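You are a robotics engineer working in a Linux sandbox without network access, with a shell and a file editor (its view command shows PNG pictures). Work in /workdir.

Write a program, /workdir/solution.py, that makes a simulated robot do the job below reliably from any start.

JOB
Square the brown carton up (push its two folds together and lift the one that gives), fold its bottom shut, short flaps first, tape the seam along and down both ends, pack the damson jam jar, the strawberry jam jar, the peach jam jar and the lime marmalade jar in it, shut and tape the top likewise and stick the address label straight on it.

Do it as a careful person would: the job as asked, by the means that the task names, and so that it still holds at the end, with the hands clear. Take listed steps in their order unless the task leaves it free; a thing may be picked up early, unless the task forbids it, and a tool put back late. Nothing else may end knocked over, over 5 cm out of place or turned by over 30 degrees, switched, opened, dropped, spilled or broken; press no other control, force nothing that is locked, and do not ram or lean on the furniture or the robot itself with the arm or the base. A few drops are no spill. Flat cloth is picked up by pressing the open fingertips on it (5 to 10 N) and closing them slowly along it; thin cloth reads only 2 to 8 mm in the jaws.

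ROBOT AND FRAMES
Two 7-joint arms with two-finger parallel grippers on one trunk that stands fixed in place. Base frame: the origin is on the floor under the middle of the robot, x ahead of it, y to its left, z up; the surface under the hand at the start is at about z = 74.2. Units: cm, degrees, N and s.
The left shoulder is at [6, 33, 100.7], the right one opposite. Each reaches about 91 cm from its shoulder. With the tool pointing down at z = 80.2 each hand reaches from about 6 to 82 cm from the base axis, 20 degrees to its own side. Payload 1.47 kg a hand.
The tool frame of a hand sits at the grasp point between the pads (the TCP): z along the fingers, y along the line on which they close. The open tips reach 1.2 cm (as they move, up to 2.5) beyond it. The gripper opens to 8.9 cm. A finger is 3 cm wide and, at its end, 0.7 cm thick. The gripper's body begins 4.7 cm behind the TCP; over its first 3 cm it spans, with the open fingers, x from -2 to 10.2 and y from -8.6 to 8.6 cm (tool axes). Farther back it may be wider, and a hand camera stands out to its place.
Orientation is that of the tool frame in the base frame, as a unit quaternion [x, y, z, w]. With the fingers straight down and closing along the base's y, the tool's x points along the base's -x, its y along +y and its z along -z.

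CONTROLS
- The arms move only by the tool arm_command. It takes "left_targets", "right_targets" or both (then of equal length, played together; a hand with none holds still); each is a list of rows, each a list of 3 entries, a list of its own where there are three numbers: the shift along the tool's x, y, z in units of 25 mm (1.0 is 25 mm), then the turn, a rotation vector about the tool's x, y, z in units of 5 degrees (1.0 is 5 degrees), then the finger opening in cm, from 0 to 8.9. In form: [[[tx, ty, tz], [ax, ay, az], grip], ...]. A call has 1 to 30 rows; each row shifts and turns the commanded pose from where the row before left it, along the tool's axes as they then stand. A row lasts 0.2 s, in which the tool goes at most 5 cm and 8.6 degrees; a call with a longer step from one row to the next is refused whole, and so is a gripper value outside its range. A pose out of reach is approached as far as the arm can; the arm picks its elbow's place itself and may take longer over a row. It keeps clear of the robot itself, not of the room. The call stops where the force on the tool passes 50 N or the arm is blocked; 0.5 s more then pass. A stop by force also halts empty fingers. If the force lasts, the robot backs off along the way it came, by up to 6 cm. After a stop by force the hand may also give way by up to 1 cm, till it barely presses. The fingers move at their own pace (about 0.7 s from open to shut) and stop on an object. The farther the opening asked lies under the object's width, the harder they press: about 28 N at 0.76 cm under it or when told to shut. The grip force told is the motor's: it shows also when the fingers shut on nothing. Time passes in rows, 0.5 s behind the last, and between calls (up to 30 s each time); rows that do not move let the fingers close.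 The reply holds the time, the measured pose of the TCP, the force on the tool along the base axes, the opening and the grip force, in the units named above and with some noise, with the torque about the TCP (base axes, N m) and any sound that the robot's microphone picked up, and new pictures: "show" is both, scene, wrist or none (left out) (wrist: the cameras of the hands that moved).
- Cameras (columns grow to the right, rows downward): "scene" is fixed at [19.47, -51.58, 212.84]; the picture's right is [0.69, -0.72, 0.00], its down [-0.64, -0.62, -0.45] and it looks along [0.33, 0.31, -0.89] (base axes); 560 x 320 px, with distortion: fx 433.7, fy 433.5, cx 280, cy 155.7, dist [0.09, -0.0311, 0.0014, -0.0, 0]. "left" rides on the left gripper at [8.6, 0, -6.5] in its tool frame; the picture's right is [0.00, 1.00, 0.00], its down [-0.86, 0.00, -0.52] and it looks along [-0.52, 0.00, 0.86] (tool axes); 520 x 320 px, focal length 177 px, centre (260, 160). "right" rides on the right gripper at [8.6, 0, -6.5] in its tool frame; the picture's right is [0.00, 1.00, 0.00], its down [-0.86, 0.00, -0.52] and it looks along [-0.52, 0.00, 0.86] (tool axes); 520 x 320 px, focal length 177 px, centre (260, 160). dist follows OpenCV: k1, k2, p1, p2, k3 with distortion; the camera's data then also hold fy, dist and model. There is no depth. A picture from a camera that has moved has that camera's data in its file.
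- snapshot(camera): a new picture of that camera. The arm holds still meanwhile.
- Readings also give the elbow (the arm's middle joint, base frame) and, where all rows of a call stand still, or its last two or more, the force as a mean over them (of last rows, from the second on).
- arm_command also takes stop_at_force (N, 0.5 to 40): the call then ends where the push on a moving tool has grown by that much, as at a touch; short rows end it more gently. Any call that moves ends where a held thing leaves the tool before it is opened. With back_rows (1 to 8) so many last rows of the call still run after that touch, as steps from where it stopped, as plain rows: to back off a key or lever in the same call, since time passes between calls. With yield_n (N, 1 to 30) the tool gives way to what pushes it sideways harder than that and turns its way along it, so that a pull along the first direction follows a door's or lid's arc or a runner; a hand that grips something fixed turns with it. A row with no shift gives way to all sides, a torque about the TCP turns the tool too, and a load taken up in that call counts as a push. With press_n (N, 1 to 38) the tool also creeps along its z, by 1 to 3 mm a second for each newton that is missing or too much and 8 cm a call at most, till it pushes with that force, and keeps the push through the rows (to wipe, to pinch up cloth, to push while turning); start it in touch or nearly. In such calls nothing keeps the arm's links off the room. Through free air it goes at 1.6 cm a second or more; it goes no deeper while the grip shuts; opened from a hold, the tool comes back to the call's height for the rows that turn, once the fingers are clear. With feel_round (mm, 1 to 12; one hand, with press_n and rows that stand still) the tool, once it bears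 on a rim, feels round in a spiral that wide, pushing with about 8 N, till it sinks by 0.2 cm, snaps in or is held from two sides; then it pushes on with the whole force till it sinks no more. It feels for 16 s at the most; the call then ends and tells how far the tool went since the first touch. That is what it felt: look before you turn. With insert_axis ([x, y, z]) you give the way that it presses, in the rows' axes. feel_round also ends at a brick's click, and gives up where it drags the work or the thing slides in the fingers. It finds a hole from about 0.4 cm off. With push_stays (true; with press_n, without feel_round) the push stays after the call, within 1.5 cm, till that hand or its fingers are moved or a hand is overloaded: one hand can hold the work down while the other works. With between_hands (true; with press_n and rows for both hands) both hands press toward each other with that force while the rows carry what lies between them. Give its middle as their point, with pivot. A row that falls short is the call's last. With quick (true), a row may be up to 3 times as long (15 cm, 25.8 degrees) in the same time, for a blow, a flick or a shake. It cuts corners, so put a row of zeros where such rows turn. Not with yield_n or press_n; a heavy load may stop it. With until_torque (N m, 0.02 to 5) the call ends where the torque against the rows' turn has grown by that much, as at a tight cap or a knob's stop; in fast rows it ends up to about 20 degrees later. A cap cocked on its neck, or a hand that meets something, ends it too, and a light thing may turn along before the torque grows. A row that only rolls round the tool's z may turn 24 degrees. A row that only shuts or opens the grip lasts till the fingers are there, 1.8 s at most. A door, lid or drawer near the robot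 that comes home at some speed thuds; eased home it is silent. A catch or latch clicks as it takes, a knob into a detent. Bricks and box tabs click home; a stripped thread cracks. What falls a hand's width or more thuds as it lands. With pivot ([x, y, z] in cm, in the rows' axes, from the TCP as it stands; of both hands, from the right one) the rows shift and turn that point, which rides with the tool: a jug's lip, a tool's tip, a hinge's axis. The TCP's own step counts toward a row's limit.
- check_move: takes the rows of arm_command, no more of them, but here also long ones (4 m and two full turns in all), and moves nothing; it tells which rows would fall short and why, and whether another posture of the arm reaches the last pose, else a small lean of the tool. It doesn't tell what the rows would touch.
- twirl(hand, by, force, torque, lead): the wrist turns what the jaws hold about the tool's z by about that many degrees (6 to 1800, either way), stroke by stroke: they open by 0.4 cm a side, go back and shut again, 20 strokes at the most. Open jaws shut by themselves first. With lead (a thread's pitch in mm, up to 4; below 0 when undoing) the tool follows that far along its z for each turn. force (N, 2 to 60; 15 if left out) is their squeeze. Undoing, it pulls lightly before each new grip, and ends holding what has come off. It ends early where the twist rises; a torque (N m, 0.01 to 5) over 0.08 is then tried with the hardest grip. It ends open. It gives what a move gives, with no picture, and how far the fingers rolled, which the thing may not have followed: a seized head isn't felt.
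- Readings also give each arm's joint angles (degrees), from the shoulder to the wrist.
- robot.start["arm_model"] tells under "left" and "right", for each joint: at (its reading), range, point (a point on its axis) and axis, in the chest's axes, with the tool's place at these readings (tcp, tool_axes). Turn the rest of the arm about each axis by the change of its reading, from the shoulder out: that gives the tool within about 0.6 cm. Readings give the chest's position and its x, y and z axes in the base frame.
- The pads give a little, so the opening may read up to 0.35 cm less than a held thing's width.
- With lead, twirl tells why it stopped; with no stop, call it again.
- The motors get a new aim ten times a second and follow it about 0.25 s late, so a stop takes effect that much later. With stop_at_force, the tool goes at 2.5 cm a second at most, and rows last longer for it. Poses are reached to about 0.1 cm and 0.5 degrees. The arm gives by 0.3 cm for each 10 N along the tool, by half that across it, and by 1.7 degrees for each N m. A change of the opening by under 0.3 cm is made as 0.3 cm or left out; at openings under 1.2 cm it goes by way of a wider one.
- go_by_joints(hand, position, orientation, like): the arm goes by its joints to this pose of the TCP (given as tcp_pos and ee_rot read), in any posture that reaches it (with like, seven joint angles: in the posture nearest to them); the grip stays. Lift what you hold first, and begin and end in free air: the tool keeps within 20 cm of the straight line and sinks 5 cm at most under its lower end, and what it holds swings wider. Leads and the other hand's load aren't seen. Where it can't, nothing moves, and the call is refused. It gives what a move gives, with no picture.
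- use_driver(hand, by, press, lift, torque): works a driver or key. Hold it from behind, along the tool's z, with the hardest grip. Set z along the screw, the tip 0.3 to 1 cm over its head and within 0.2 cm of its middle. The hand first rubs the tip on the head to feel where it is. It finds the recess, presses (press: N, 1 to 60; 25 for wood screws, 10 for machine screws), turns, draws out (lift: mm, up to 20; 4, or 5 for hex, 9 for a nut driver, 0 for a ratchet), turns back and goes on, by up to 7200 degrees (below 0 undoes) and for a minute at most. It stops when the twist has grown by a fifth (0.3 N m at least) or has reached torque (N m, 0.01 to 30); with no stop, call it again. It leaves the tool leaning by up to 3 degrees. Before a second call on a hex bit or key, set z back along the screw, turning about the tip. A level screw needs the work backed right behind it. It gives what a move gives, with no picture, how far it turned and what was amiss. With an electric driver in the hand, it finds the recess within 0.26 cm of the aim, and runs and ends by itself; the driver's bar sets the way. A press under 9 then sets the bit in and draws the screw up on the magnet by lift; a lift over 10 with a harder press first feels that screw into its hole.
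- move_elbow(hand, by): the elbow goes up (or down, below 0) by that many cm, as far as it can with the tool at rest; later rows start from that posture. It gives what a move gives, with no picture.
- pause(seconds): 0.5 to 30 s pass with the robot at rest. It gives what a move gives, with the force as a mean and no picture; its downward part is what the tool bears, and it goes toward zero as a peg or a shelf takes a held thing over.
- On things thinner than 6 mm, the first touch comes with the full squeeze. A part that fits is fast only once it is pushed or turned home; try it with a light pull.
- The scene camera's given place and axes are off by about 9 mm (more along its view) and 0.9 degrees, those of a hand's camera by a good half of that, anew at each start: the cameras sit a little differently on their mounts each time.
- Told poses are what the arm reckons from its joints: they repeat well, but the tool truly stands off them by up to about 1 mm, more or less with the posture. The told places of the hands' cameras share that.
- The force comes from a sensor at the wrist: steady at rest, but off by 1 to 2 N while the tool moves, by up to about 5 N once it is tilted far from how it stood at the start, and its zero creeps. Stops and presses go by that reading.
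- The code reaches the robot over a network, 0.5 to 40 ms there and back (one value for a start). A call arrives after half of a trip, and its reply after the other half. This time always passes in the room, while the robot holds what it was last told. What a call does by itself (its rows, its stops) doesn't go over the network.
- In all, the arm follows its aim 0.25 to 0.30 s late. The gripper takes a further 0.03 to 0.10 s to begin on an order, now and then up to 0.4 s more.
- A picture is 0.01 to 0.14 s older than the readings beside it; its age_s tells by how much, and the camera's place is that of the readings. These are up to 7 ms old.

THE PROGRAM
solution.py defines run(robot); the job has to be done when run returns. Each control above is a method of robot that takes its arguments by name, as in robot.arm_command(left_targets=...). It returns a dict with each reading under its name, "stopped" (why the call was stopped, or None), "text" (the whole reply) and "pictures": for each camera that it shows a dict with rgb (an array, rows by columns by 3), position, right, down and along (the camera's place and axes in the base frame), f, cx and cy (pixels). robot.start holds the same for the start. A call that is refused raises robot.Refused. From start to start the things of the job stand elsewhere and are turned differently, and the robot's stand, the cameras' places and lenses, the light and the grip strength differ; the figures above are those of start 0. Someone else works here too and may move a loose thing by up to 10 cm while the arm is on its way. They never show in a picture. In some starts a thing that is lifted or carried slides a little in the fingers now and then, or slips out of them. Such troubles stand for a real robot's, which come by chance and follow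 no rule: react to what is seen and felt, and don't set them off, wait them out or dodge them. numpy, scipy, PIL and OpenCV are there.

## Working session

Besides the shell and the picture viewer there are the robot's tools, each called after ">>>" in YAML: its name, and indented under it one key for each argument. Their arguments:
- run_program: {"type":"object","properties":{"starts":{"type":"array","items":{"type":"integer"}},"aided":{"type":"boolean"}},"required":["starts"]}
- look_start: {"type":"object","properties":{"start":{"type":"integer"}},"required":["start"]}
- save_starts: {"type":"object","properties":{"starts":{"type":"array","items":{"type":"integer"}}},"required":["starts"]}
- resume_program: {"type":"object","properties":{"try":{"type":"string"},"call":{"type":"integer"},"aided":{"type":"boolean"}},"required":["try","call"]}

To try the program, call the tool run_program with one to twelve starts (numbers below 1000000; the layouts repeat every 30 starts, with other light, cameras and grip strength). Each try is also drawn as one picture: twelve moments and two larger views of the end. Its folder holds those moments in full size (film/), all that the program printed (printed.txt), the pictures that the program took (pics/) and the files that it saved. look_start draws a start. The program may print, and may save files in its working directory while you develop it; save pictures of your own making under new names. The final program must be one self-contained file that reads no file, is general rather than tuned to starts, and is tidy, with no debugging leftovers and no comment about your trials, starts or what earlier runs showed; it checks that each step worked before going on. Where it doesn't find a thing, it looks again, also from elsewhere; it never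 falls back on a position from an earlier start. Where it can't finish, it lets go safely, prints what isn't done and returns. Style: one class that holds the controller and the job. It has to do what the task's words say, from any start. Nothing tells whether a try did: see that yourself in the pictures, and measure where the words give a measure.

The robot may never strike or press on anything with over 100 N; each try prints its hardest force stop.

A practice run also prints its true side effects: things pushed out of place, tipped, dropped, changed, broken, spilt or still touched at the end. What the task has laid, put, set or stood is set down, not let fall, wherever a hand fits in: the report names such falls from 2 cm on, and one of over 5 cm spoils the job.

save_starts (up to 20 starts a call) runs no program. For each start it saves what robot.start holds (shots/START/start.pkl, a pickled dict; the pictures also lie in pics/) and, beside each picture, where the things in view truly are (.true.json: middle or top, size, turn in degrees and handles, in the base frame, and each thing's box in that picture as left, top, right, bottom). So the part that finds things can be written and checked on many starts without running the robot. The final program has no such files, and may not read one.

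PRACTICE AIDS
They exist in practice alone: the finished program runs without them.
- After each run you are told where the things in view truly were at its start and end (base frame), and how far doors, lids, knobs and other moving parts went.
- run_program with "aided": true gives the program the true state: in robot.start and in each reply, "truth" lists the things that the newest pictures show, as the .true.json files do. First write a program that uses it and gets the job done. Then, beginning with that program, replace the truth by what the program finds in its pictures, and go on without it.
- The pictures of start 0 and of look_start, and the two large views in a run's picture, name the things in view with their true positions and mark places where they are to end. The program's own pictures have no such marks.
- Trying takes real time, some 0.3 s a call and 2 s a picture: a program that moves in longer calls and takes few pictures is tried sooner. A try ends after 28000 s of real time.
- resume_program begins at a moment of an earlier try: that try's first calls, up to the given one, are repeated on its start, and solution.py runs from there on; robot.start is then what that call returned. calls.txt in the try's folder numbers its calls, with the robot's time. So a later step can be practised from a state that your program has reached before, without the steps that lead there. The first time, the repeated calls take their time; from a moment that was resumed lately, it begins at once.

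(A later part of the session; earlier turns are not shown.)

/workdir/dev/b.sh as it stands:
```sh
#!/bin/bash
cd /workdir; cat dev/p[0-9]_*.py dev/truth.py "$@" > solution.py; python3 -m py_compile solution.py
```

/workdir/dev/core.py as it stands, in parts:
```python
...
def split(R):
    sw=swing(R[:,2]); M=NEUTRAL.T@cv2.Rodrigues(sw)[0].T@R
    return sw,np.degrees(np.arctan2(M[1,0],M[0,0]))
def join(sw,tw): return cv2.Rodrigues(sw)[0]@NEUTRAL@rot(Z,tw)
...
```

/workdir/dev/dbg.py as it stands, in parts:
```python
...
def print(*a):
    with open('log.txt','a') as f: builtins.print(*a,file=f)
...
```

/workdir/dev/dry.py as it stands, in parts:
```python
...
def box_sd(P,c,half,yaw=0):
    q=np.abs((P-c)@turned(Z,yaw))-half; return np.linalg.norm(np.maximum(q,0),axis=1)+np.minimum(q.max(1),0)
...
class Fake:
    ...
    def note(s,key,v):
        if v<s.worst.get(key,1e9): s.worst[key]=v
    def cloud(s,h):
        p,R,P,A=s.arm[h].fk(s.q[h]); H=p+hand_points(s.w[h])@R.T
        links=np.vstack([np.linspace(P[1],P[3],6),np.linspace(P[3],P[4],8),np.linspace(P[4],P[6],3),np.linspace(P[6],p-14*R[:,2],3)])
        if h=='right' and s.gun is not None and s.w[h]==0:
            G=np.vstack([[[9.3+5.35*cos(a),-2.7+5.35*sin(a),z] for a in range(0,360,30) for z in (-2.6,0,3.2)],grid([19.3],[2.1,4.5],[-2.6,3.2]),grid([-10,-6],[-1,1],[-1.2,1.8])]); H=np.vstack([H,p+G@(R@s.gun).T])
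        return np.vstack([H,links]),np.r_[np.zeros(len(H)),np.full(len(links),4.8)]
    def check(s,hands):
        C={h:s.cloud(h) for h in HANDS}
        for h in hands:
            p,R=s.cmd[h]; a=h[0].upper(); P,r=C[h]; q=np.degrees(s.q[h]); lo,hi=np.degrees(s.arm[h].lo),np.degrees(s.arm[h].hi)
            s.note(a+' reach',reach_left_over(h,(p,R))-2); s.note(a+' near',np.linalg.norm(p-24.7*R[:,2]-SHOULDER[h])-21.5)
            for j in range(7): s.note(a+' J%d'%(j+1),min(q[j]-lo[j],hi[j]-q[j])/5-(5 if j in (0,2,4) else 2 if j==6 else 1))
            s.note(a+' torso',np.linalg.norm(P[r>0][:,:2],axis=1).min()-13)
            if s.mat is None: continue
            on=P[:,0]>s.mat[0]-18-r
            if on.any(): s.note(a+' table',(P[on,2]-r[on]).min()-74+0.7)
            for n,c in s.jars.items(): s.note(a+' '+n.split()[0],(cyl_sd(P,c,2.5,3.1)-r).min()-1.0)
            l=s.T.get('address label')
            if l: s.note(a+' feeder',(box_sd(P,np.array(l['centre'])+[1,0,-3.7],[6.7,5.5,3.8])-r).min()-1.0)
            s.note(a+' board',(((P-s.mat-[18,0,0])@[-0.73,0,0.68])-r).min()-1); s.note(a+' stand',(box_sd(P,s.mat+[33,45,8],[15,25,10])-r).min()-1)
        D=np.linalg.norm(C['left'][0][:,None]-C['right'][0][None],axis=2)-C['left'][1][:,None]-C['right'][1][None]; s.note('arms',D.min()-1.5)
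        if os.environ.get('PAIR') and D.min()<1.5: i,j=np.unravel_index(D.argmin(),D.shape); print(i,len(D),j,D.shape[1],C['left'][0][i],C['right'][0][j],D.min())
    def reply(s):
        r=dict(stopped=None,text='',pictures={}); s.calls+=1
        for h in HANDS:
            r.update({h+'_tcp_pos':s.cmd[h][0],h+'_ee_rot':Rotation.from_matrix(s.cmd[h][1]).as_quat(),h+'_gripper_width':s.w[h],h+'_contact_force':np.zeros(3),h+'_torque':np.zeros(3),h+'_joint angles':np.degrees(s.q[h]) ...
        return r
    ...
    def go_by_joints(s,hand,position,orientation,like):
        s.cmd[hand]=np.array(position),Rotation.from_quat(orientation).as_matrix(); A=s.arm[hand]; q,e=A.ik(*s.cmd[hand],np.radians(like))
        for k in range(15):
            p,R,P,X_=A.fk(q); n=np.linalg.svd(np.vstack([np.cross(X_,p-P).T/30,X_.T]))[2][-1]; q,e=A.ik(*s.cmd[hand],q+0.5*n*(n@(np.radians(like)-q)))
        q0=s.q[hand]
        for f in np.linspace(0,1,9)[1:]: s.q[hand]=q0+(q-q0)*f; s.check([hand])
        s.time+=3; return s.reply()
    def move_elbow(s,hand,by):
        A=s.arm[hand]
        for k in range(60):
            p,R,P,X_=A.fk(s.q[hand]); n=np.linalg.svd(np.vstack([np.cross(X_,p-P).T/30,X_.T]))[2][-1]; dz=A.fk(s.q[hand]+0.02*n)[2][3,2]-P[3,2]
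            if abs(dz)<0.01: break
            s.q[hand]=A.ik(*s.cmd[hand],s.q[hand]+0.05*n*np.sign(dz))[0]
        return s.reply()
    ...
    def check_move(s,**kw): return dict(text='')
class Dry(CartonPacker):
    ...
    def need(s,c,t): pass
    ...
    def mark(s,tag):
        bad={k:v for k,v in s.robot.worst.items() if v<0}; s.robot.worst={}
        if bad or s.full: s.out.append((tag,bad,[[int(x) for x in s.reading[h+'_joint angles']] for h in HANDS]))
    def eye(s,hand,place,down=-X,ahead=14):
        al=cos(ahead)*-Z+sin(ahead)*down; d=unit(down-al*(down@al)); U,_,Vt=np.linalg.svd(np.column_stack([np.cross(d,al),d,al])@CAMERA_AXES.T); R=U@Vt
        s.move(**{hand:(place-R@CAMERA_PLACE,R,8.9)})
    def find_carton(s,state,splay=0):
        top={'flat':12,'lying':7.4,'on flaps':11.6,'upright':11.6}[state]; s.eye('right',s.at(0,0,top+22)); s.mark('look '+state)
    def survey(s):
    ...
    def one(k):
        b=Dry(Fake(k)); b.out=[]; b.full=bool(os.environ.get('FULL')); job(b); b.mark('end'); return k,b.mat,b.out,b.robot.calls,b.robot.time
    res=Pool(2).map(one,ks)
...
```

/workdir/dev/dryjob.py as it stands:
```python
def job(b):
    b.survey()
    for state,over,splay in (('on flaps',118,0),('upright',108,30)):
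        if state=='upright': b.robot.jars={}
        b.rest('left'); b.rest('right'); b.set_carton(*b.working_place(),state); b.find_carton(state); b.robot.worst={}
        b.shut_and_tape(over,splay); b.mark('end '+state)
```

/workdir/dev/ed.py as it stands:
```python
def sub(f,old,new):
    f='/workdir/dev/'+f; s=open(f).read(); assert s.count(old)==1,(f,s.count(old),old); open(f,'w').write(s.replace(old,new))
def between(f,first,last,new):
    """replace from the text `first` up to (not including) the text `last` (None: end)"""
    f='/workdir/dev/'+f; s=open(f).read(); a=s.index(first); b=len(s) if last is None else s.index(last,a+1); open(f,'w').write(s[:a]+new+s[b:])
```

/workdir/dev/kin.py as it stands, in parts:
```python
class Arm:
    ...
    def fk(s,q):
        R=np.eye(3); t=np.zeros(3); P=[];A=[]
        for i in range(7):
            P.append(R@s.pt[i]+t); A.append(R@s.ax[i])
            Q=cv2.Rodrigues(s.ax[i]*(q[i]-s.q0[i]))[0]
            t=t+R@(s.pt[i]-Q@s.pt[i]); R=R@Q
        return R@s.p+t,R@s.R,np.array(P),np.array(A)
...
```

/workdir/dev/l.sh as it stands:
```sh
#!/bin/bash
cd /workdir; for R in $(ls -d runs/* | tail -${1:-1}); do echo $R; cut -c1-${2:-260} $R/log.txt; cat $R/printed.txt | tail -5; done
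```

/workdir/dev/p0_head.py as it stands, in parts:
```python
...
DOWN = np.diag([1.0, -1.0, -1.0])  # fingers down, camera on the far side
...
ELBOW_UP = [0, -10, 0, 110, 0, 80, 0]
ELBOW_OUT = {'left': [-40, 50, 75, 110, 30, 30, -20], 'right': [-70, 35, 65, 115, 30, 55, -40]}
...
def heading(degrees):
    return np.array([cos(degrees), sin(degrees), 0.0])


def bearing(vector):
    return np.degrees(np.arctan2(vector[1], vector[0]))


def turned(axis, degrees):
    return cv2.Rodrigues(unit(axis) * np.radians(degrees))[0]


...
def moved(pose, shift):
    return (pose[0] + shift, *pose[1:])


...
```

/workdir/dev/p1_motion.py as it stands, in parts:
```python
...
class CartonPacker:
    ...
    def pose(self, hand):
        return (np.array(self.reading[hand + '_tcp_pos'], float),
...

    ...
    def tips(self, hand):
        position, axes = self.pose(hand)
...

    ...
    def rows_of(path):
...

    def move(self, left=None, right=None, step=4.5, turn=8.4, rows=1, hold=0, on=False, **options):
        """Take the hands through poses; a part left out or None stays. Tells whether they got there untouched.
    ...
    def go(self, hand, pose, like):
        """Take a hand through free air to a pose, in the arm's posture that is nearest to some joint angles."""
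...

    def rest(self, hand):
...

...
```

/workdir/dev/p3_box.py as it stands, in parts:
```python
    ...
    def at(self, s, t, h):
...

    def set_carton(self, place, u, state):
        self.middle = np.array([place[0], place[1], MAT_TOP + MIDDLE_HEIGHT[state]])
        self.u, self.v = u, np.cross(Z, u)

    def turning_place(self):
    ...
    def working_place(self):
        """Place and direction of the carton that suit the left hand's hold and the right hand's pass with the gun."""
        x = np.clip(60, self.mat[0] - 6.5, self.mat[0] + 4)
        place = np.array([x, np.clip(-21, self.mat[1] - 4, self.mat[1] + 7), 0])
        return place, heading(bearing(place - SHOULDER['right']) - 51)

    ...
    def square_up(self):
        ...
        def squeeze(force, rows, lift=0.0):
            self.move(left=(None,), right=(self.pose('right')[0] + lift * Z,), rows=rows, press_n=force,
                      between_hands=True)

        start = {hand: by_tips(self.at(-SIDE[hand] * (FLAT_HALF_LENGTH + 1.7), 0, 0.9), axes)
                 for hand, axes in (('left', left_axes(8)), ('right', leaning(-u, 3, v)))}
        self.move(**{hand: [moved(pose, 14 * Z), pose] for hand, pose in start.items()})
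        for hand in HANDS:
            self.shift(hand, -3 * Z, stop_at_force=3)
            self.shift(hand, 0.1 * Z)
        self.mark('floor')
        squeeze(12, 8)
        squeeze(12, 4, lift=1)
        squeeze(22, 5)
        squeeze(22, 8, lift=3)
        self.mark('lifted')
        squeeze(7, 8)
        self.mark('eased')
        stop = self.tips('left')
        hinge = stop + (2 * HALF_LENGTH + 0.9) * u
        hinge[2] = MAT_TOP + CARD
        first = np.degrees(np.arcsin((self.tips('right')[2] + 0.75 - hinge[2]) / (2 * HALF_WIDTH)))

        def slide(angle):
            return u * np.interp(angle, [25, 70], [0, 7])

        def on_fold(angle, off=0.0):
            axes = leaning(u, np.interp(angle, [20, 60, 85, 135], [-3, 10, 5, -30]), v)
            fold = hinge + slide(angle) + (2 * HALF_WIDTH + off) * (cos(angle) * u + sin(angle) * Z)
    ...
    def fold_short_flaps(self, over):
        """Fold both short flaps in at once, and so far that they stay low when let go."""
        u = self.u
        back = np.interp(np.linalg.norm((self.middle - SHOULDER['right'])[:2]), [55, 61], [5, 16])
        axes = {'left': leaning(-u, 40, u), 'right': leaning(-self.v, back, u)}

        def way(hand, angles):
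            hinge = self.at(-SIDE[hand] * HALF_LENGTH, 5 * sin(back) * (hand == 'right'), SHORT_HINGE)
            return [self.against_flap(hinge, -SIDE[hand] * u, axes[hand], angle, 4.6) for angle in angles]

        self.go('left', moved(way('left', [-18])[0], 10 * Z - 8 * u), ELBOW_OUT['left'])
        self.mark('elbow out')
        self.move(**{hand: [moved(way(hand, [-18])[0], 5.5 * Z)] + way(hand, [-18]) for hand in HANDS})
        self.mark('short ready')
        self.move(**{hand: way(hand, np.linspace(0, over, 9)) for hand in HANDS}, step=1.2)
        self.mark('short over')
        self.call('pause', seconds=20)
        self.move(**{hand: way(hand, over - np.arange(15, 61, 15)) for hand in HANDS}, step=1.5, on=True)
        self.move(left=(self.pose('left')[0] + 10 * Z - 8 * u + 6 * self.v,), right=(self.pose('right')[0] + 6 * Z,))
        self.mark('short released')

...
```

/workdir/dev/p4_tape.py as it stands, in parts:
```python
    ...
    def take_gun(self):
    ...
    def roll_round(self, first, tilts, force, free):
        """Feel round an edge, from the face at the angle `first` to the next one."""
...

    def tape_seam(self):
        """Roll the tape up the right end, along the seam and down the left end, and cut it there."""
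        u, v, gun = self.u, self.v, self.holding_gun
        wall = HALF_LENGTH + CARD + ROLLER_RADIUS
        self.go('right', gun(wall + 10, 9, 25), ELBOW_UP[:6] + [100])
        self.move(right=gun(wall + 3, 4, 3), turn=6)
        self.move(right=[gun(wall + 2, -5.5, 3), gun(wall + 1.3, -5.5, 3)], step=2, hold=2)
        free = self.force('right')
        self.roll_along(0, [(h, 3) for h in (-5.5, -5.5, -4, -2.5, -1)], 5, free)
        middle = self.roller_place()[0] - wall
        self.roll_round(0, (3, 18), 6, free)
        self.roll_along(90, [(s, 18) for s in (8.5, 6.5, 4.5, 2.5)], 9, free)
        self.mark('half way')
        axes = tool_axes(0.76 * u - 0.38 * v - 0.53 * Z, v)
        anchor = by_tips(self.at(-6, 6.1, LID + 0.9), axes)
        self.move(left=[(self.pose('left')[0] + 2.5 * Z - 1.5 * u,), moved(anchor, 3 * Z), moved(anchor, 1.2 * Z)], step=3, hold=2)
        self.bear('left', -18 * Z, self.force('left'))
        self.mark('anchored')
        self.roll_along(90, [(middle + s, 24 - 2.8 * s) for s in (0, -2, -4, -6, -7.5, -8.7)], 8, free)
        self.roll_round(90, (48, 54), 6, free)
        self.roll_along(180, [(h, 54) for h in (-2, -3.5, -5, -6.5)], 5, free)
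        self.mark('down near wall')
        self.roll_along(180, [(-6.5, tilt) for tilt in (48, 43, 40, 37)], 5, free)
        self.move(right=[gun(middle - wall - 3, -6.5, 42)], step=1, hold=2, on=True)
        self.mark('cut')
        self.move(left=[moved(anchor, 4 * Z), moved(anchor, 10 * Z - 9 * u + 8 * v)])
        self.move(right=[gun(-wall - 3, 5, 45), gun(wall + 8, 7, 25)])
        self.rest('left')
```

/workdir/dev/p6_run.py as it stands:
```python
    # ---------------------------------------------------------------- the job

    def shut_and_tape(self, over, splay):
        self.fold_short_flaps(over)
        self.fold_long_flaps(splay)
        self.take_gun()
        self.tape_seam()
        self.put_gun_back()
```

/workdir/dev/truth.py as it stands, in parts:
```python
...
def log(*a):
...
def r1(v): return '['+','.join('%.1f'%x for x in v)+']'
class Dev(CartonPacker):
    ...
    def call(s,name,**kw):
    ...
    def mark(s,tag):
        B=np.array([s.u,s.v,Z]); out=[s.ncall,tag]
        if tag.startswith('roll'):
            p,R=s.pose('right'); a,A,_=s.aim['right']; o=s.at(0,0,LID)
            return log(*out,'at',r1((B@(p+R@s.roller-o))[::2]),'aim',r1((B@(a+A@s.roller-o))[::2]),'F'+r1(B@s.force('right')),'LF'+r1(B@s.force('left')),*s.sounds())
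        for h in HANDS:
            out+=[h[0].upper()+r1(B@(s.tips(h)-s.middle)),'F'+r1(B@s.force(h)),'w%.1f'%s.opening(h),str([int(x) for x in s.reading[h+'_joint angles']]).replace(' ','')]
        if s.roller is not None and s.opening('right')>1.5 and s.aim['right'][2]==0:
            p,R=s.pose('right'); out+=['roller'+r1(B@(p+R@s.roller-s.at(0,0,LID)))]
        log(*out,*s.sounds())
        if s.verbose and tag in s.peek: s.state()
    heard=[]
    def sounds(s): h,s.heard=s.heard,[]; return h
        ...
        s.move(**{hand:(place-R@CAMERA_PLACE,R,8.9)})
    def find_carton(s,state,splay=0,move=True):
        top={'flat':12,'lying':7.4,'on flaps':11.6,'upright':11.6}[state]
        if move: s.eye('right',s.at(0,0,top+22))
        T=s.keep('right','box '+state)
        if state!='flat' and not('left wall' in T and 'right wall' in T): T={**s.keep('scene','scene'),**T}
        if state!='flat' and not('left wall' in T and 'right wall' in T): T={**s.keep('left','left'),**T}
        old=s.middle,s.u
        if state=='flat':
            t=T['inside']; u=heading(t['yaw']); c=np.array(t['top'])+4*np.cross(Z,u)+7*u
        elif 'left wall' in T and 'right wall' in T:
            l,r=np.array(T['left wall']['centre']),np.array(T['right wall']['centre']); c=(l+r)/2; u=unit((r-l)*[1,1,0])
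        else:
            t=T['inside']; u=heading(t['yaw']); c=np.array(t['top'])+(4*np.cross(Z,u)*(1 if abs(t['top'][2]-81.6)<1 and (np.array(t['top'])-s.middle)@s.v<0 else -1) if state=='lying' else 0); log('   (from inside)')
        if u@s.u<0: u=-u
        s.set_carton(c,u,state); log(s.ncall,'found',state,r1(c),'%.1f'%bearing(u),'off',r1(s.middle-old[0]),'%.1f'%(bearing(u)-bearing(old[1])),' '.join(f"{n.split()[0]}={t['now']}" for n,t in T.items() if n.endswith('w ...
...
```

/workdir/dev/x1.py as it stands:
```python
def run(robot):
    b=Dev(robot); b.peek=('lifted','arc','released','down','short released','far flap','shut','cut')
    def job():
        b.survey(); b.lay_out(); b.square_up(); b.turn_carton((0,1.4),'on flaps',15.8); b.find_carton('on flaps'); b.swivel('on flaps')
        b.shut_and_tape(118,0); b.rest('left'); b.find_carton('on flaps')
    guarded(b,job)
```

```bash
cd /workdir && cat > /tmp/t.py <<'EOF'
import sys; sys.argv=['x']; __name__='x'; exec(open('/workdir/dev/dry.py').read())
F=Fake(0)
for h,q in (('left',[-65,-76,99,107,158,19,-143]),('left',[-115,-38,135,98,102,60,-8]),('right',[-29,-61,78,144,8,13,174])):
    p,R,P,A=F.arm[h].fk(np.radians(q)); print(h,q); print(P.round(1))
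EOF
OMP_NUM_THREADS=1 python3 /tmp/t.py; grep -h "robot's body" runs/*/log.txt | cut -c1-330 | tail -8; ls runs/043_start0 runs/043_start0/film
```

```text
left [-65, -76, 99, 107, 158, 19, -143]
[[  6.   33.  100.7]
 [  6.   33.  100.7]
 [ -6.    7.2 107.8]
 [ -1.4   4.9 107. ]
 [ 30.5  -8.7 101. ]
 [ 30.5  -8.7 101. ]
 [ 42.5  -6.8  99.2]]
left [-115, -38, 135, 98, 102, 60, -8]
[[  6.   33.  100.7]
 [  6.   33.  100.7]
 [ 13.6  16.6 123.8]
 [ 18.2  15.6 121.5]
 [ 49.7   6.7 108.5]
 [ 49.7   6.7 108.5]
 [ 57.7   1.1 101.1]]
right [-29, -61, 78, 144, 8, 13, 174]
[[  6.  -33.  100.7]
 [  6.  -33.  100.7]
 [-16.4 -20.6 114.9]
 [-13.5 -16.3 115.9]
 [ 19.1  -4.9 109.4]
 [ 19.1  -4.9 109.4]
 [ 30.    1.  109.1]]
  !! 135  ["right hand out of reach, approached as far as the arm can: row 1 (row 1: the arm would meet the robot's body; short by 2.4 cm and 8.0 degrees)"] [[-1, 72, 61, 23, -3, 114, -100], [-49, -79, 82, 138, 176, 8, -138]]
  !! 110  ["right hand out of reach, approached as far as the arm can: row 8 (row 8: the arm would meet the robot's body; short by 0.7 cm and 0.0 degrees)"] [[-30, 42, 66, 113, 16, 26, -83], [-31, -77, 51, 139, 38, 45, 174]]
  !! 112  ["right hand out of reach, approached as far as the arm can: row 1 (row 1: the arm would meet the robot's body; short by 0.7 cm and 1.0 degrees)"] [[5, 73, 51, 24, 0, 89, -86], [-31, -77, 51, 139, 38, 45, 174]]
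  !! 116  ["right hand out of reach, approached as far as the arm can: row 1 (row 1: the arm would meet the robot's body; short by 0.4 cm and 0.0 degrees)"] [[6, 72, 52, 30, 1, 91, -91], [-31, -77, 51, 139, 38, 45, 174]]
  !! 121  ["right hand out of reach, approached as far as the arm can: row 14 (row 14: the arm would meet the robot's body; short by 0.5 cm and 1.0 degrees)"] [[6, 72, 52, 30, 1, 91, -91], [-27, -80, 62, 149, 28, 37, 175]]
  !! 122  ["right hand out of reach, approached as far as the arm can: row 3 (row 3: the arm would meet the robot's body; short by 0.6 cm and 1.0 degrees)"] [[6, 72, 52, 30, 1, 91, -91], [-26, -81, 64, 151, 27, 36, 174]]
  !! 130  ["right hand out of reach, approached as far as the arm can: row 1 (row 1: the arm would meet the robot's body; short by 1.6 cm and 7.0 degrees)"] [[12, 74, 53, 21, 1, 98, -93], [-28, -77, 56, 142, 14, 42, 173]]
  !! 70  ["right hand out of reach, approached as far as the arm can: row 6 (row 6: the arm would meet the robot's body; short by 0.4 cm and 1.0 degrees)"] [[-115, -38, 135, 98, 102, 60, -8], [-29, -61, 78, 144, 8, 13, 174]]
runs/043_start0:
calls.pkl
calls.txt
film
film.png
k029_gun.pkl
k034_in_hand.pkl
log.txt
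pics
printed.txt
solution.py

runs/043_start0/film:
00_92s.png
01_98s.png
02_130s.png
03_138s.png
04_148s.png
05_162s.png
06_171s.png
07_192s.png
08_204s.png
09_215s.png
10_229s.png
11_238s.png
```

```bash
cd /workdir && cat > dev/x3.py <<'EOF'
def run(robot):
    b=Dev(robot)
    b.go('left',(np.array([45,55,112.]),DOWN),ELBOW_UP); b.rest('right')
    def chk(poses):
        path=[b.pose('right')+(0,)]+[(p,R,0) for p,R in poses]
        t=robot.check_move(right_targets=b.rows_of(path))['text']; return ' '.join(t.split())[:330]
    for x in (10,0,-10):
      for z in (85,100,115):
        log(x,z,chk([(np.array([30,-10,z]),DOWN)]+[(np.array([xx,0,z]),DOWN) for xx in (20,x)]))
    b.gun_axes=turned(Y,-46.7); b.roller=b.gun_axes@[19.4,3.3,0]; g=b.holding_gun
    for off in (66,51):
      for state in ('on flaps','upright'):
        b.set_carton([59,-21.8],heading(12-off),state)
        T=[g(14.6,4,3),g(12,-5.5,3),g(10.4,1.2,18),g(2.5,1.2,18),g(-4,1.2,34),g(-8.7,1.2,48),g(-11.6,0,56),g(-11.6,-6.5,56),g(-11.6,-6.5,37),g(-14.6,5,45),g(19,7,25)]
        b.go('right',T[0],ELBOW_UP[:6]+[100]); log(off,state,chk([t[:2] for t in T[1:]]))
        try:
            for t in T[1:]: b.move(right=t,step=2); log('   ',[int(x) for x in b.reading['right_joint angles']],r1(b.reading['right_elbow']))
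        except Trouble: pass
EOF
dev/b.sh dev/x3.py
```

```text
(no output)
```

>>> run_program:
  starts: [0]
  aided: true

```text
start 0: the program ran to its end; ended at 72 s after 50 calls; force stops 0; side effects: none; picture: runs/044_start0/film.png
truly, at the start (base frame, cm): brown carton middle [60.0, -11.0, 74.4], turned -90.0 degrees; damson jam jar middle [53.1, 16.0, 77.1], turned -117.0 degrees; brown carton inside top [56.0, -11.0, 81.5], turned -90.0 degrees; strawberry jam jar middle [47.0, 5.7, 77.2], turned 133.0 degrees; peach jam jar middle [49.5, 25.4, 77.1], turned 138.0 degrees; lime marmalade jar middle [63.3, 19.9, 77.1], turned 174.0 degrees; address label middle [71.0, 13.0, 81.5], turned -90.0 degrees; brown carton left bottom flap middle [52.3, -8.0, 75.0], turned to 0.0 degrees (shut 90.0, open 0.0); brown carton front bottom flap middle [51.9, -11.0, 74.4], turned to 0.0 degrees (shut 90.0, open 0.0); brown carton back bottom flap middle [51.9, -25.0, 75.3], turned to 0.0 degrees (shut 90.0, open 0.0); brown carton left wall middle [60.0, -8.0, 75.0], turned to 2.0 degrees (shut 90.0, open 0.0); brown carton back wall middle [60.0, -25.0, 75.3], turned to 178.0 degrees (shut 90.0, open 0.0); brown carton left top flap middle [67.7, -8.0, 75.0], turned to 0.0 degrees (shut 90.0, open 0.0); brown carton front top flap middle [68.1, -11.0, 74.4], turned to 0.0 degrees (shut 90.0, open 0.0); brown carton back top flap middle [68.1, -25.0, 75.3], turned to 0.0 degrees (shut 90.0, open 0.0)
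truly, at the end (base frame, cm): brown carton middle [60.0, -11.0, 74.4], turned -90.0 degrees; damson jam jar middle [53.1, 16.0, 77.1], turned -117.0 degrees; brown carton inside top [56.0, -11.0, 81.5], turned -90.0 degrees; strawberry jam jar middle [47.0, 5.7, 77.2], turned 133.0 degrees; peach jam jar middle [49.5, 25.4, 77.1], turned 138.0 degrees; lime marmalade jar middle [63.3, 19.9, 77.1], turned 174.0 degrees; address label middle [71.0, 13.0, 81.5], turned -90.0 degrees; brown carton left bottom flap middle [52.3, -8.0, 75.0], turned to 0.0 degrees (shut 90.0, open 0.0); brown carton front bottom flap middle [51.9, -11.0, 74.4], turned to 0.0 degrees (shut 90.0, open 0.0); brown carton left wall middle [60.0, -8.0, 75.0], turned to 2.0 degrees (shut 90.0, open 0.0); brown carton back bottom flap middle [51.9, -25.0, 75.3], turned to 0.0 degrees (shut 90.0, open 0.0); brown carton back wall middle [60.0, -25.0, 75.3], turned to 178.0 degrees (shut 90.0, open 0.0); brown carton left top flap middle [67.7, -8.0, 75.0], turned to 0.0 degrees (shut 90.0, open 0.0); brown carton front top flap middle [68.1, -11.0, 74.4], turned to 0.0 degrees (shut 90.0, open 0.0); brown carton back top flap middle [68.1, -25.0, 75.3], turned to 0.0 degrees (shut 90.0, open 0.0); label feeder middle [73.6, 13.0, 77.7], turned -90.0 degrees
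truly, parts that move: brown carton left bottom flap turns from 90 (shut) to 0 (open) degrees: 0 at the start, 0 to 0 on the way, 0 at the end; brown carton front bottom flap turns from 90 (shut) to 0 (open) degrees: 0 at the start, 0 to 0 on the way, 0 at the end; brown carton back bottom flap turns from 90 (shut) to 0 (open) degrees: 0 at the start, 0 to 0 on the way, 0 at the end; brown carton left wall turns from 90 (shut) to 0 (open) degrees: 2 at the start, 2 to 2 on the way, 2 at the end; brown carton back wall turns from 90 (shut) to 0 (open) degrees: 178 at the start, 178 to 178 on the way, 178 at the end; brown carton left top flap turns from 90 (shut) to 0 (open) degrees: 0 at the start, 0 to 0 on the way, 0 at the end; brown carton front top flap turns from 90 (shut) to 0 (open) degrees: 0 at the start, 0 to 0 on the way, 0 at the end; brown carton back top flap turns from 90 (shut) to 0 (open) degrees: 0 at the start, 0 to 0 on the way, 0 at the end
```

```bash
cd /workdir && dev/l.sh 1 340
```

```text
runs/044_start0
10 85 every row is in reach
10 100 every row is in reach
10 115 every row is in reach
0 85 every row is in reach
0 100 every row is in reach
0 115 every row is in reach
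-10 85 right hand would fall short: row 3 (row 3: the arm would meet the robot's body; short by 8.5 cm and 0.0 degrees; no clear posture reaches the last pose from here)
-10 100 right hand would fall short: row 3 (row 3: the arm would meet the robot's body; short by 8.5 cm and 0.0 degrees; no clear posture reaches the last pose from here)
-10 115 right hand would fall short: row 3 (row 3: the arm would meet the robot's body; short by 8.5 cm and 0.0 degrees; no clear posture reaches the last pose from here)
66 on flaps right hand would fall short: row 7 (row 7: the arm would meet the robot's body; short by 3.1 cm and 0.0 degrees; another posture of the arm reaches the last pose)
    [-22, 5, 17, 111, 44, 35, 105] [13.7,-34.5,129.4]
    [-19, -9, 21, 121, 33, 25, 115] [6.6,-31.2,130.4]
    [-17, -18, 27, 129, 31, 23, 125] [2.0,-29.1,129.9]
    [-24, -35, 50, 141, 23, 13, 142] [-5.5,-23.4,126.4]
    [-29, -54, 68, 144, 22, 13, 155] [-11.5,-17.7,119.4]
    [-29, -62, 76, 143, 13, 16, 168] [-13.8,-16.2,115.3]
  !! 10  ["right hand out of reach, approached as far as the arm can: row 3 (row 3: the arm would meet the robot's body; short by 1.3 cm and 0.0 degrees)"] [[-1, -5, -26, 97, -2, 87, -27], [-30, -62, 81, 145, 10, 12, 175]]
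66 upright right hand would fall short: row 6, 7 (row 6: the arm would meet the robot's body; short by 1.0 cm and 1.0 degrees; another posture of the arm reaches the last pose)
    [-22, 10, 18, 115, 51, 28, 96] [15.9,-35.3,128.7]
    [-17, -5, 22, 128, 43, 14, 105] [8.6,-31.7,130.3]
    [-15, -13, 29, 136, 40, 12, 116] [4.3,-29.9,130.3]
    [-29, -31, 61, 147, 29, 1, 140] [-3.2,-22.4,127.0]
    [-34, -55, 80, 147, 31, 5, 154] [-10.6,-15.5,118.2]
  !! 17  ["right hand out of reach, approached as far as the arm can: row 3 (row 3: the arm would meet the robot's body; short by 1.0 cm and 1.0 degrees)"] [[-1, -5, -26, 97, -2, 87, -27], [-32, -62, 85, 147, 14, 8, 174]]
51 on flaps every row is in reach
    [-34, 16, 31, 99, 37, 45, 100] [17.8,-37.8,127.6]
    [-33, -4, 33, 113, 44, 36, 94] [9.4,-31.7,130.2]
    [-31, -18, 35, 124, 52, 38, 94] [3.1,-27.6,129.8]
    [-20, -40, 43, 144, 63, 21, 93] [-7.9,-24.1,125.4]
    [-14, -56, 59, 154, 65, 11, 103] [-14.9,-22.8,119.3]
    [-12, -66, 74, 157, 67, 7, 113] [-18.5,-22.4,113.9]
    [-17, -43, 89, 159, 72, -19, 112] [-11.5,-21.9,122.1]
    [-6, -39, 55, 156, 67, 1, 103] [-9.6,-26.9,125.3]
    [-11, -66, 53, 150, 51, 27, 120] [-18.3,-23.7,115.2]
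    [-28, 2, 26, 101, 35, 37, 95] [12.5,-33.9,129.7]
51 upright every row is in reach
    [-28, 19, 25, 104, 43, 38, 91] [19.5,-37.8,126.8]
    [-26, 0, 29, 120, 51, 28, 84] [10.9,-32.6,130.1]
    [-26, -13, 34, 131, 58, 27, 86] [4.9,-29.2,130.2]
    [-10, -28, 43, 148, 79, 4, 76] [-3.7,-27.6,128.3]
    [-19, -42, 73, 147, 116, -4, 57] [-10.0,-22.0,123.3]
    [-21, -55, 89, 147, 125, -6, 61] [-14.6,-19.2,117.2]
    [-21, -87, 103, 154, 117, 16, 96] [-19.5,-17.7,101.0]
  !! 37  ["right hand out of reach, approached as far as the arm can: row 3 (row 3: the arm would meet the robot's body; short by 0.8 cm and 2.0 degrees)"] [[-1, -5, -26, 97, -2, 87, -27], [-26, -108, 90, 159, 117, 52, 101]]
```

```bash
cd /workdir
python3 - <<'EOF'
exec(open('dev/ed.py').read())
sub('dry.py',"np.linalg.norm(P[r>0][:,:2],axis=1).min()-13)","(box_sd(P,np.array([-18,0,100]),[8.5,9,60])-r).min()-3.5)")
sub('p3_box.py',"SHOULDER['right']) - 51)","SHOULDER['right']) - 53)")
sub('p3_box.py',"        self.go('left', moved(way('left', [-18])[0], 10 * Z - 8 * u), ELBOW_OUT['left'])\n        self.mark('elbow out')\n","")
sub('p3_box.py',"[55, 61], [5, 16])","[55, 61, 66], [5, 16, 24])")
sub('p4_tape.py',"        self.roll_round(90, (48, 54), 6, free)\n","        self.raise_elbow()\n        self.roll_round(90, (48, 54), 6, free)\n        self.raise_elbow()\n")
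sub('p4_tape.py',"        self.mark('down near wall')\n","        self.mark('down near wall')\n        self.raise_elbow()\n")
sub('p4_tape.py',"        self.move(right=[gun(-wall - 3, 5, 45), gun(wall + 8, 7, 25)])\n","        self.move(right=[gun(-wall - 3, 5, 40), gun(wall + 8, 7, 25)])\n")
sub('p4_tape.py',"    def tape_seam(self):","""    def raise_elbow(self):
        if self.reading['right_elbow'][2] < 126:
            self.call('move_elbow', hand='right', by=20)

    def tape_seam(self):""")
sub('dry.py',"h+'_joint angles':np.degrees(s.q[h])","h+'_joint angles':np.degrees(s.q[h]),h+'_elbow':s.arm[h].fk(s.q[h])[2][3]")
EOF
time OMP_NUM_THREADS=1 python3 dev/dry.py; FULL=1 OMP_NUM_THREADS=1 python3 dev/dry.py 0 | head -24
```

```text
down near wall | R J7 | n=30 0:-2.0 1:-2.0 2:-2.0 3:-2.0 4:-2.0
cut | R J7 | n=20 16:-0.6 23:-0.6 14:-0.6 12:-0.6 17:-0.6
gun down | R table | n=30 4:-0.9 0:-0.9 23:-0.9 3:-0.9 8:-0.9
gun down | R board | n=30 2:-1.2 6:-1.2 17:-1.2 21:-1.2 3:-1.1
gun down | R ik | n=27 19:-18.3 22:-3.6 20:-2.8 13:-2.5 28:-1.9
gun down | R J5 | n=21 0:-5.0 1:-5.0 2:-5.0 3:-5.0 4:-5.0
far flap | L ik | n=5 25:-0.5 27:-0.3 24:-0.3 6:-0.3 10:-0.3
far flap | L J5 | n=5 6:-5.0 10:-5.0 24:-5.0 25:-5.0 27:-5.0
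far flap | L J7 | n=5 10:-1.6 6:-1.5 24:-1.5 27:-1.5 25:-1.4
over | L J5 | n=5 10:-3.4 6:-3.4 27:-3.4 24:-3.4 25:-3.3
over | L torso | n=5 25:-1.9 24:-1.5 27:-1.5 6:-1.4 10:-1.3
anchored | L J5 | n=3 25:-2.6 8:-1.5 11:-1.1
gun down | L J5 | n=3 25:-2.4 8:-1.9 11:-1.6
down near wall | arms | n=1 13:-0.0
at gun | R J7 | n=1 14:-0.2
gun gripped | R J7 | n=1 14:-0.1
gun down | R J7 | n=1 14:-0.2
short ready | R reach | n=1 19:-1.9
half way | R reach | n=1 19:-1.6
down near wall | R torso | n=3 20:-0.8 22:-0.6 19:-0.5
gun down | R J1 | n=1 19:-5.0
gun down | R J3 | n=1 19:-5.0
cut | R J3 | n=1 19:-2.6
0 [ 61.  -18.   74.2] 106 calls 248 s
   look on flaps {} [[4,-23,7,114,3,88,11],[4,-10,10,110,-2,63,15]]
   short ready {} [[21,10,23,122,-34,9,34],[0,32,3,72,2,71,41]]
   short over {} [[29,27,14,106,-43,9,40],[3,22,4,97,2,56,46]]
   short released {} [[2,0,38,121,0,18,0],[2,20,4,82,2,72,46]]
   shorts held {} [[-15,17,66,132,36,-27,-43],[14,14,-3,106,1,58,140]]
   pinched {} [[2,31,50,118,39,-30,-52],[14,14,-3,106,1,58,140]]
   far flap {} [[45,45,22,101,56,-63,-99],[14,14,-3,106,1,58,140]]
   near ready {} [[45,45,22,101,56,-63,-99],[10,-14,-11,136,23,43,113]]
   near flap {} [[45,45,22,101,56,-63,-99],[14,-1,-7,128,27,36,117]]
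   near held {} [[45,45,22,101,56,-63,-99],[12,8,-10,118,31,40,110]]
   over {} [[26,40,42,79,108,-33,-120],[12,8,-10,118,31,40,110]]
   hold {} [[32,36,31,90,97,-25,-101],[12,8,-10,118,31,40,110]]
   shut {} [[32,36,31,90,97,-25,-101],[7,-9,-16,118,21,58,112]]
   at gun {} [[32,36,31,90,97,-25,-101],[-40,32,20,141,-1,-32,-16]]
   gun gripped {} [[32,36,31,90,97,-25,-101],[-40,32,20,141,-1,-32,-16]]
   gun level {} [[32,36,31,90,97,-25,-101],[-92,-5,71,117,10,55,-26]]
   half way {} [[32,36,31,90,97,-25,-101],[0,-13,8,125,37,29,105]]
   anchored {} [[-11,55,70,82,142,-21,-92],[0,-13,8,125,37,29,105]]
   down near wall {'R J7': -2.0} [[-11,55,70,82,142,-21,-92],[-19,-53,72,163,-1,-10,175]]
   cut {'R J7': -0.6} [[-11,55,70,82,142,-21,-92],[-7,-42,56,161,8,-3,161]]
   gun down {'R table': -0.9, 'R board': -0.1} [[4,-23,7,114,3,88,11],[-44,33,26,141,3,-32,-22]]
   end on flaps {} [[4,-23,7,114,3,88,11],[-90,-4,69,117,9,55,-26]]
   look upright {} [[4,-23,7,114,3,88,11],[4,-10,10,120,-3,52,16]]
real	0m22.821s
user	0m42.380s
sys	0m0.134s
```

```bash
cd /workdir && python3 - <<'EOF'
exec(open('dev/ed.py').read())
sub('p4_tape.py',"        self.move(right=[gun(-wall - 3, 5, 40), gun(wall + 8, 7, 25)])\n","        self.move(right=[gun(-wall - 3, 4, 42), gun(-wall, 12, 42)])\n        self.go('right', *aside)\n")
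sub('p4_tape.py',"        self.go('right', gun(wall + 10, 9, 25), ELBOW_UP[:6] + [100])\n","        aside = gun(wall + 8, 12, 35), ELBOW_UP[:6] + [100]\n        self.go('right', *aside)\n")
sub('p6_run.py',"        self.take_gun()\n","        self.find_carton(self.state, shut=True)\n        self.take_gun()\n")
sub('p3_box.py',"        self.u, self.v = u, np.cross(Z, u)\n","        self.u, self.v, self.state = u, np.cross(Z, u), state\n")
sub('truth.py',"def find_carton(s,state,splay=0,move=True):","def find_carton(s,state,splay=0,move=True,shut=False):")
sub('truth.py',"        if move: s.eye('right',s.at(0,0,top+22))\n","        if shut: s.eye('right',s.at(6,-3,top+14))\n        elif move: s.eye('right',s.at(0,0,top+22))\n")
sub('dry.py',"def find_carton(s,state,splay=0):","def find_carton(s,state,splay=0,shut=False):")
sub('dry.py',"s.eye('right',s.at(0,0,top+22)); s.mark","s.eye('right',s.at(6,-3,top+14) if shut else s.at(0,0,top+22)); s.mark")
sub('dry.py',"s.q[hand]=q0+(q-q0)*f; s.check([hand])","s.q[hand]=q0+(q-q0)*f; s.check([hand]); P,r=s.cloud(hand); s.note(hand[0].upper()+' go box',(box_sd(P,s.b.middle,[10.4,7.4,5],bearing(s.b.u))-r).min()-3)")
sub('dry.py',"b=Dry(Fake(k)); b.out=[];","b=Dry(Fake(k)); b.robot.b=b; b.out=[];")
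EOF
time OMP_NUM_THREADS=1 python3 dev/dry.py; dev/b.sh dev/x1.py
```

```text
look on flaps | arms | n=29 19:-0.6 22:-0.6 13:-0.6 8:-0.6 11:-0.6
at gun | arms | n=24 28:-0.5 20:-0.5 9:-0.4 15:-0.4 22:-0.4
down near wall | R J7 | n=30 0:-2.0 1:-2.0 2:-2.0 3:-2.0 4:-2.0
cut | R J7 | n=20 16:-0.6 23:-0.6 14:-0.6 12:-0.6 17:-0.6
gun down | R table | n=30 4:-0.9 23:-0.9 0:-0.9 3:-0.9 8:-0.9
gun down | R board | n=30 24:-1.2 28:-1.2 18:-1.2 22:-1.2 16:-1.2
look upright | arms | n=29 19:-0.6 22:-0.6 13:-0.6 8:-0.6 11:-0.6
far flap | L ik | n=5 25:-0.5 27:-0.3 24:-0.3 6:-0.3 10:-0.3
far flap | L J5 | n=5 6:-5.0 10:-5.0 24:-5.0 25:-5.0 27:-5.0
far flap | L J7 | n=5 10:-1.6 6:-1.5 24:-1.5 27:-1.5 25:-1.4
over | L J5 | n=5 10:-3.4 6:-3.4 27:-3.4 24:-3.4 25:-3.3
over | L torso | n=5 25:-1.9 24:-1.5 27:-1.5 6:-1.4 10:-1.3
anchored | L J5 | n=3 25:-2.6 8:-1.5 11:-1.1
gun down | L J5 | n=3 25:-2.4 8:-1.9 11:-1.6
down near wall | arms | n=1 13:-0.0
at gun | R J7 | n=1 14:-0.2
gun gripped | R J7 | n=1 14:-0.0
gun down | R J7 | n=1 14:-0.1
short ready | R reach | n=1 19:-1.9
half way | R reach | n=1 19:-1.6
down near wall | R torso | n=3 20:-0.8 22:-0.6 19:-0.6
cut | R J3 | n=1 19:-2.7
gun down | R J3 | n=1 19:-0.9
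real	0m36.392s
user	1m6.354s
sys	0m0.119s
```

>>> run_program:
  starts: [0]
  aided: true

```text
start 0: the program crashed; ended at 33 s after 21 calls; force stops 0; side effects: jam carton is still touched; jam carton left is still touched; jam carton back is still touched; picture: runs/045_start0/film.png
truly, at the start (base frame, cm): brown carton middle [60.0, -11.0, 74.4], turned -90.0 degrees; damson jam jar middle [53.1, 16.0, 77.1], turned -117.0 degrees; brown carton inside top [56.0, -11.0, 81.5], turned -90.0 degrees; strawberry jam jar middle [47.0, 5.7, 77.2], turned 133.0 degrees; peach jam jar middle [49.5, 25.4, 77.1], turned 138.0 degrees; lime marmalade jar middle [63.3, 19.9, 77.1], turned 174.0 degrees; address label middle [71.0, 13.0, 81.5], turned -90.0 degrees; brown carton left bottom flap middle [52.3, -8.0, 75.0], turned to 0.0 degrees (shut 90.0, open 0.0); brown carton front bottom flap middle [51.9, -11.0, 74.4], turned to 0.0 degrees (shut 90.0, open 0.0); brown carton back bottom flap middle [51.9, -25.0, 75.3], turned to 0.0 degrees (shut 90.0, open 0.0); brown carton left wall middle [60.0, -8.0, 75.0], turned to 2.0 degrees (shut 90.0, open 0.0); brown carton back wall middle [60.0, -25.0, 75.3], turned to 178.0 degrees (shut 90.0, open 0.0); brown carton left top flap middle [67.7, -8.0, 75.0], turned to 0.0 degrees (shut 90.0, open 0.0); brown carton front top flap middle [68.1, -11.0, 74.4], turned to 0.0 degrees (shut 90.0, open 0.0); brown carton back top flap middle [68.1, -25.0, 75.3], turned to 0.0 degrees (shut 90.0, open 0.0)
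truly, at the end (base frame, cm): brown carton middle [58.0, -13.1, 75.6], turned -91.0 degrees; damson jam jar middle [53.1, 16.0, 77.1], turned -117.0 degrees; brown carton inside top [54.1, -12.2, 82.7], turned -91.0 degrees; strawberry jam jar middle [47.0, 5.7, 77.2], turned 133.0 degrees; peach jam jar middle [49.5, 25.4, 77.1], turned 138.0 degrees; lime marmalade jar middle [63.3, 19.9, 77.1], turned 174.0 degrees; address label middle [71.0, 13.0, 81.5], turned -90.0 degrees; brown carton left wall middle [58.0, -10.0, 75.8], turned to 2.1 degrees (shut 90.0, open 0.0); brown carton right wall middle [57.7, -30.0, 77.9], turned to 2.1 degrees (shut 90.0, open 0.0); brown carton left top flap middle [65.8, -10.2, 75.8], turned to 0.0 degrees (shut 90.0, open 0.0); brown carton left bottom flap middle [50.3, -9.9, 75.8], turned to 0.0 degrees (shut 90.0, open 0.0); brown carton back wall middle [57.8, -26.9, 78.1], turned to 177.9 degrees (shut 90.0, open 0.0); brown carton right top flap middle [65.5, -30.1, 77.9], turned to -0.0 degrees (shut 90.0, open 0.0); red tape gun middle [63.4, -48.3, 76.9], turned 5.0 degrees; brown carton front top flap middle [66.1, -13.2, 75.6], turned to 0.0 degrees (shut 90.0, open 0.0); brown carton front bottom flap middle [49.9, -13.0, 75.6], turned to 0.1 degrees (shut 90.0, open 0.0)
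truly, parts that move: brown carton left bottom flap turns from 90 (shut) to 0 (open) degrees: 0 at the start, 0 to 0 on the way, 0 at the end; brown carton front bottom flap turns from 90 (shut) to 0 (open) degrees: 0 at the start, 0 to 0.1 on the way, 0.1 at the end; brown carton back bottom flap turns from 90 (shut) to 0 (open) degrees: 0 at the start, 0 to 0 on the way, 0 at the end; brown carton left wall turns from 90 (shut) to 0 (open) degrees: 2 at the start, 2 to 2.1 on the way, 2.1 at the end; brown carton back wall turns from 90 (shut) to 0 (open) degrees: 178 at the start, 177.9 to 178 on the way, 177.9 at the end; brown carton left top flap turns from 90 (shut) to 0 (open) degrees: 0 at the start, 0 to 0 on the way, 0 at the end; brown carton front top flap turns from 90 (shut) to 0 (open) degrees: 0 at the start, 0 to 0 on the way, 0 at the end; brown carton back top flap turns from 90 (shut) to 0 (open) degrees: 0 at the start, 0 to 0 on the way, 0 at the end
Traceback (most recent call last):
  File "solution.py", line 718, in run
    guarded(b,job)
    ~~~~~~~^^^^^^^
  File "solution.py", line 711, in guarded
    try: job()
         ~~~^^
  File "solution.py", line 716, in job
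    b.survey(); b.lay_out(); b.square_up(); b.turn_carton((0,1.4),'on flaps',15.8); b.find_carton('on flaps'); b.swivel('on flaps')
                             ~~~~~~~~~~~^^
  File "solution.py", line 305, in square_up
    self.mark('lifted')
    ~~~~~~~~~^^^^^^^^^^
  File "solution.py", line 660, in mark
    if s.verbose and tag in s.peek: s.state()
                                    ~~~~~~~^^
TypeError: 'str' object is not callable
```

```bash
cd /workdir; dev/l.sh 1 190 | tail -n +18
```

```text
(no output)
```

```bash
cd /workdir && sed -i 's/self.u, self.v, self.state = /self.u, self.v, self.stance = /' dev/p3_box.py && sed -i 's/self.state/self.stance/' dev/p6_run.py && dev/b.sh dev/x1.py; cut -c1-200 runs/045_start0/log.txt; echo; cut -c1-200 runs/040_start0/log.txt | head -16
```

```text
mat [60.7,-17.7,74.2] [32.5,44.7,0.0]
6 found flat [60.0,-18.0,81.5] -90.0 off [0.0,0.0,0.0] 0.0 back=178.0 left=2.0
10 dragged L[-42.0,-20.0,36.0] F[-0.2,0.0,0.2] w8.9 [4,-23,7,114,3,88,11] R[3.4,-3.1,6.0] F[0.3,-0.4,0.0] w7.0 [2,20,11,114,-5,45,17]
12 found flat [57.7,-20.6,81.5] -90.0 off [0.7,0.8,0.0] 0.0 back=178.0 left=2.0
17 floor L[-18.9,0.1,-0.5] F[-0.1,0.0,0.1] w0.0 [18,41,15,94,-5,40,33] R[18.8,0.0,-0.5] F[0.0,0.1,0.2] w0.0 [-6,27,0,116,-5,36,-2]
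21 lifted L[-17.8,0.6,-0.4] F[-22.9,-1.4,6.6] w0.0 [21,43,14,90,-6,43,36] R[17.6,0.0,3.6] F[20.0,0.1,2.4] w0.0 [-4,21,0,116,-5,41,0]

mat [60.8,-17.7,74.2] [32.4,44.7,0.0]
6 found flat [60.0,-18.0,81.5] -90.0 off [0.0,0.0,0.0] 0.0 back=178.0 left=2.0
10 dragged L[-42.0,-20.0,35.9] F[0.0,0.1,0.1] w8.9 [4,-23,7,114,3,89,11] R[3.3,-3.1,6.0] F[-0.0,-0.4,-0.4] w7.0 [0,20,13,115,-6,44,17]
12 found flat [57.6,-20.6,81.5] -90.0 off [0.6,0.8,0.0] 0.0 back=178.0 left=2.0
17 floor L[-19.0,0.1,-0.5] F[0.1,-0.0,0.1] w0.0 [19,41,15,94,-5,40,33] R[18.7,0.1,-0.6] F[0.2,0.1,0.3] w0.0 [-7,26,1,117,-6,35,-1]
21 lifted L[-17.7,0.7,-0.4] F[-21.7,-1.5,6.6] w0.0 [21,44,13,89,-6,44,36] R[17.3,0.1,3.7] F[17.8,0.2,4.3] w0.0 [-5,21,1,116,-6,41,1]
      lw=19.7 lt=0.0 lbo=0.0 baw=160.3 ft=0.0 fbo=0.1 bat=0.0 babo=0.0 | bc[-7.3,0.4,-0.3] lw[-10.8,0.5,2.3] baw[5.9,0.2,4.8] -91.0
23 eased L[-17.7,0.4,-0.5] F[-8.0,0.9,3.1] w0.0 [21,43,14,91,-5,42,35] R[17.5,0.1,3.5] F[7.1,0.3,0.4] w0.0 [-6,21,1,117,-5,41,0]
24 arc L[-10.4,0.3,-0.4] F[-5.7,-0.9,2.8] w0.0 [-2,55,42,98,12,19,8] R[11.7,0.6,12.8] F[2.7,-0.3,7.9] w0.0 [-7,13,7,111,3,54,-3]
      lw=90.8 lt=0.0 lbo=0.0 baw=89.3 bat=0.0 babo=0.0 ft=0.0 fbo=0.1 | bc[0.4,0.4,-0.2] lw[-9.8,0.3,7.2] baw[0.5,0.4,14.2] -90.0
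27 over L[-24.0,0.1,23.5] F[0.2,-0.2,0.5] w0.0 [-33,21,56,105,26,51,4] R[2.0,0.4,9.7] F[1.3,-0.8,2.0] w0.0 [16,25,6,101,-30,67,37]
29 released L[-24.0,0.1,23.5] F[0.1,-0.2,0.5] w0.0 [-33,21,56,105,26,51,4] R[9.3,0.4,25.1] F[0.3,-0.2,-0.4] w0.0 [2,9,6,96,-10,76,10]
      baw=88.9 bat=0.0 babo=0.0 rw=91.1 rt=-0.0 rbo=-0.0 lw=91.1 lt=0.0 lbo=0.0 | bc[-1.3,0.1,-0.3] baw[-1.6,0.1,14.0] rw[8.7,0.2,6.8] lw[-11.6,0.0,6.8] -89.0
32 found lying [57.7,-19.1,81.6] -89.4 off [-0.3,0.2,0.0] 0.6 back=88.9 left=91.1 right=91.1
35 clamped L[-10.4,0.9,1.2] F[-9.6,0.1,1.5] w0.0 [-25,94,72,124,-6,-49,-69] R[10.6,0.6,1.3] F[11.1,1.1,0.3] w0.0 [12,31,-36,133,108,87,-139]
36 turned L[-10.6,1.4,3.7] F[-10.6,-0.5,0.0] w0.0 [-13,40,39,92,34,57,7] R[10.5,1.2,3.7] F[11.3,0.0,0.2] w0.0 [15,37,-35,90,60,99,-24]
```

```bash
cd /workdir && python3 - <<'EOF'
exec(open('dev/ed.py').read())
between('p3_box.py',"        squeeze(12, 8)\n","        squeeze(7, 8)\n","""        squeeze(12, 8)
        flat = squeeze(12, 4, lift=1)
        squeeze(22, 5)
        for force, lift in ((22, 3), (28, 0), (33, 0), (38, 0), (38, 1)):
            gave = squeeze(force, 8, lift) < flat - 0.3
            self.mark('lifted')
            if gave:
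                break
        self.need(gave, 'no fold of the carton gave')
""")
sub('p3_box.py',"                      between_hands=True)\n\n        start =","                      between_hands=True)\n            return np.linalg.norm(self.tips('left') - self.tips('right'))\n\n        start =")
sub('p3_box.py',"        flat = squeeze(12, 4, lift=1)\n","        flat = squeeze(12, 4, lift=1)\n        self.mark('flat')\n")
sub('truth.py',"        log(*out,*s.sounds())\n        if s.verbose","        if tag in('flat','lifted'): out+=['span %.2f'%np.linalg.norm(s.tips('left')-s.tips('right'))]\n        log(*out,*s.sounds())\n        if s.verbose")
EOF
dev/b.sh dev/x1.py
```

```text
(no output)
```

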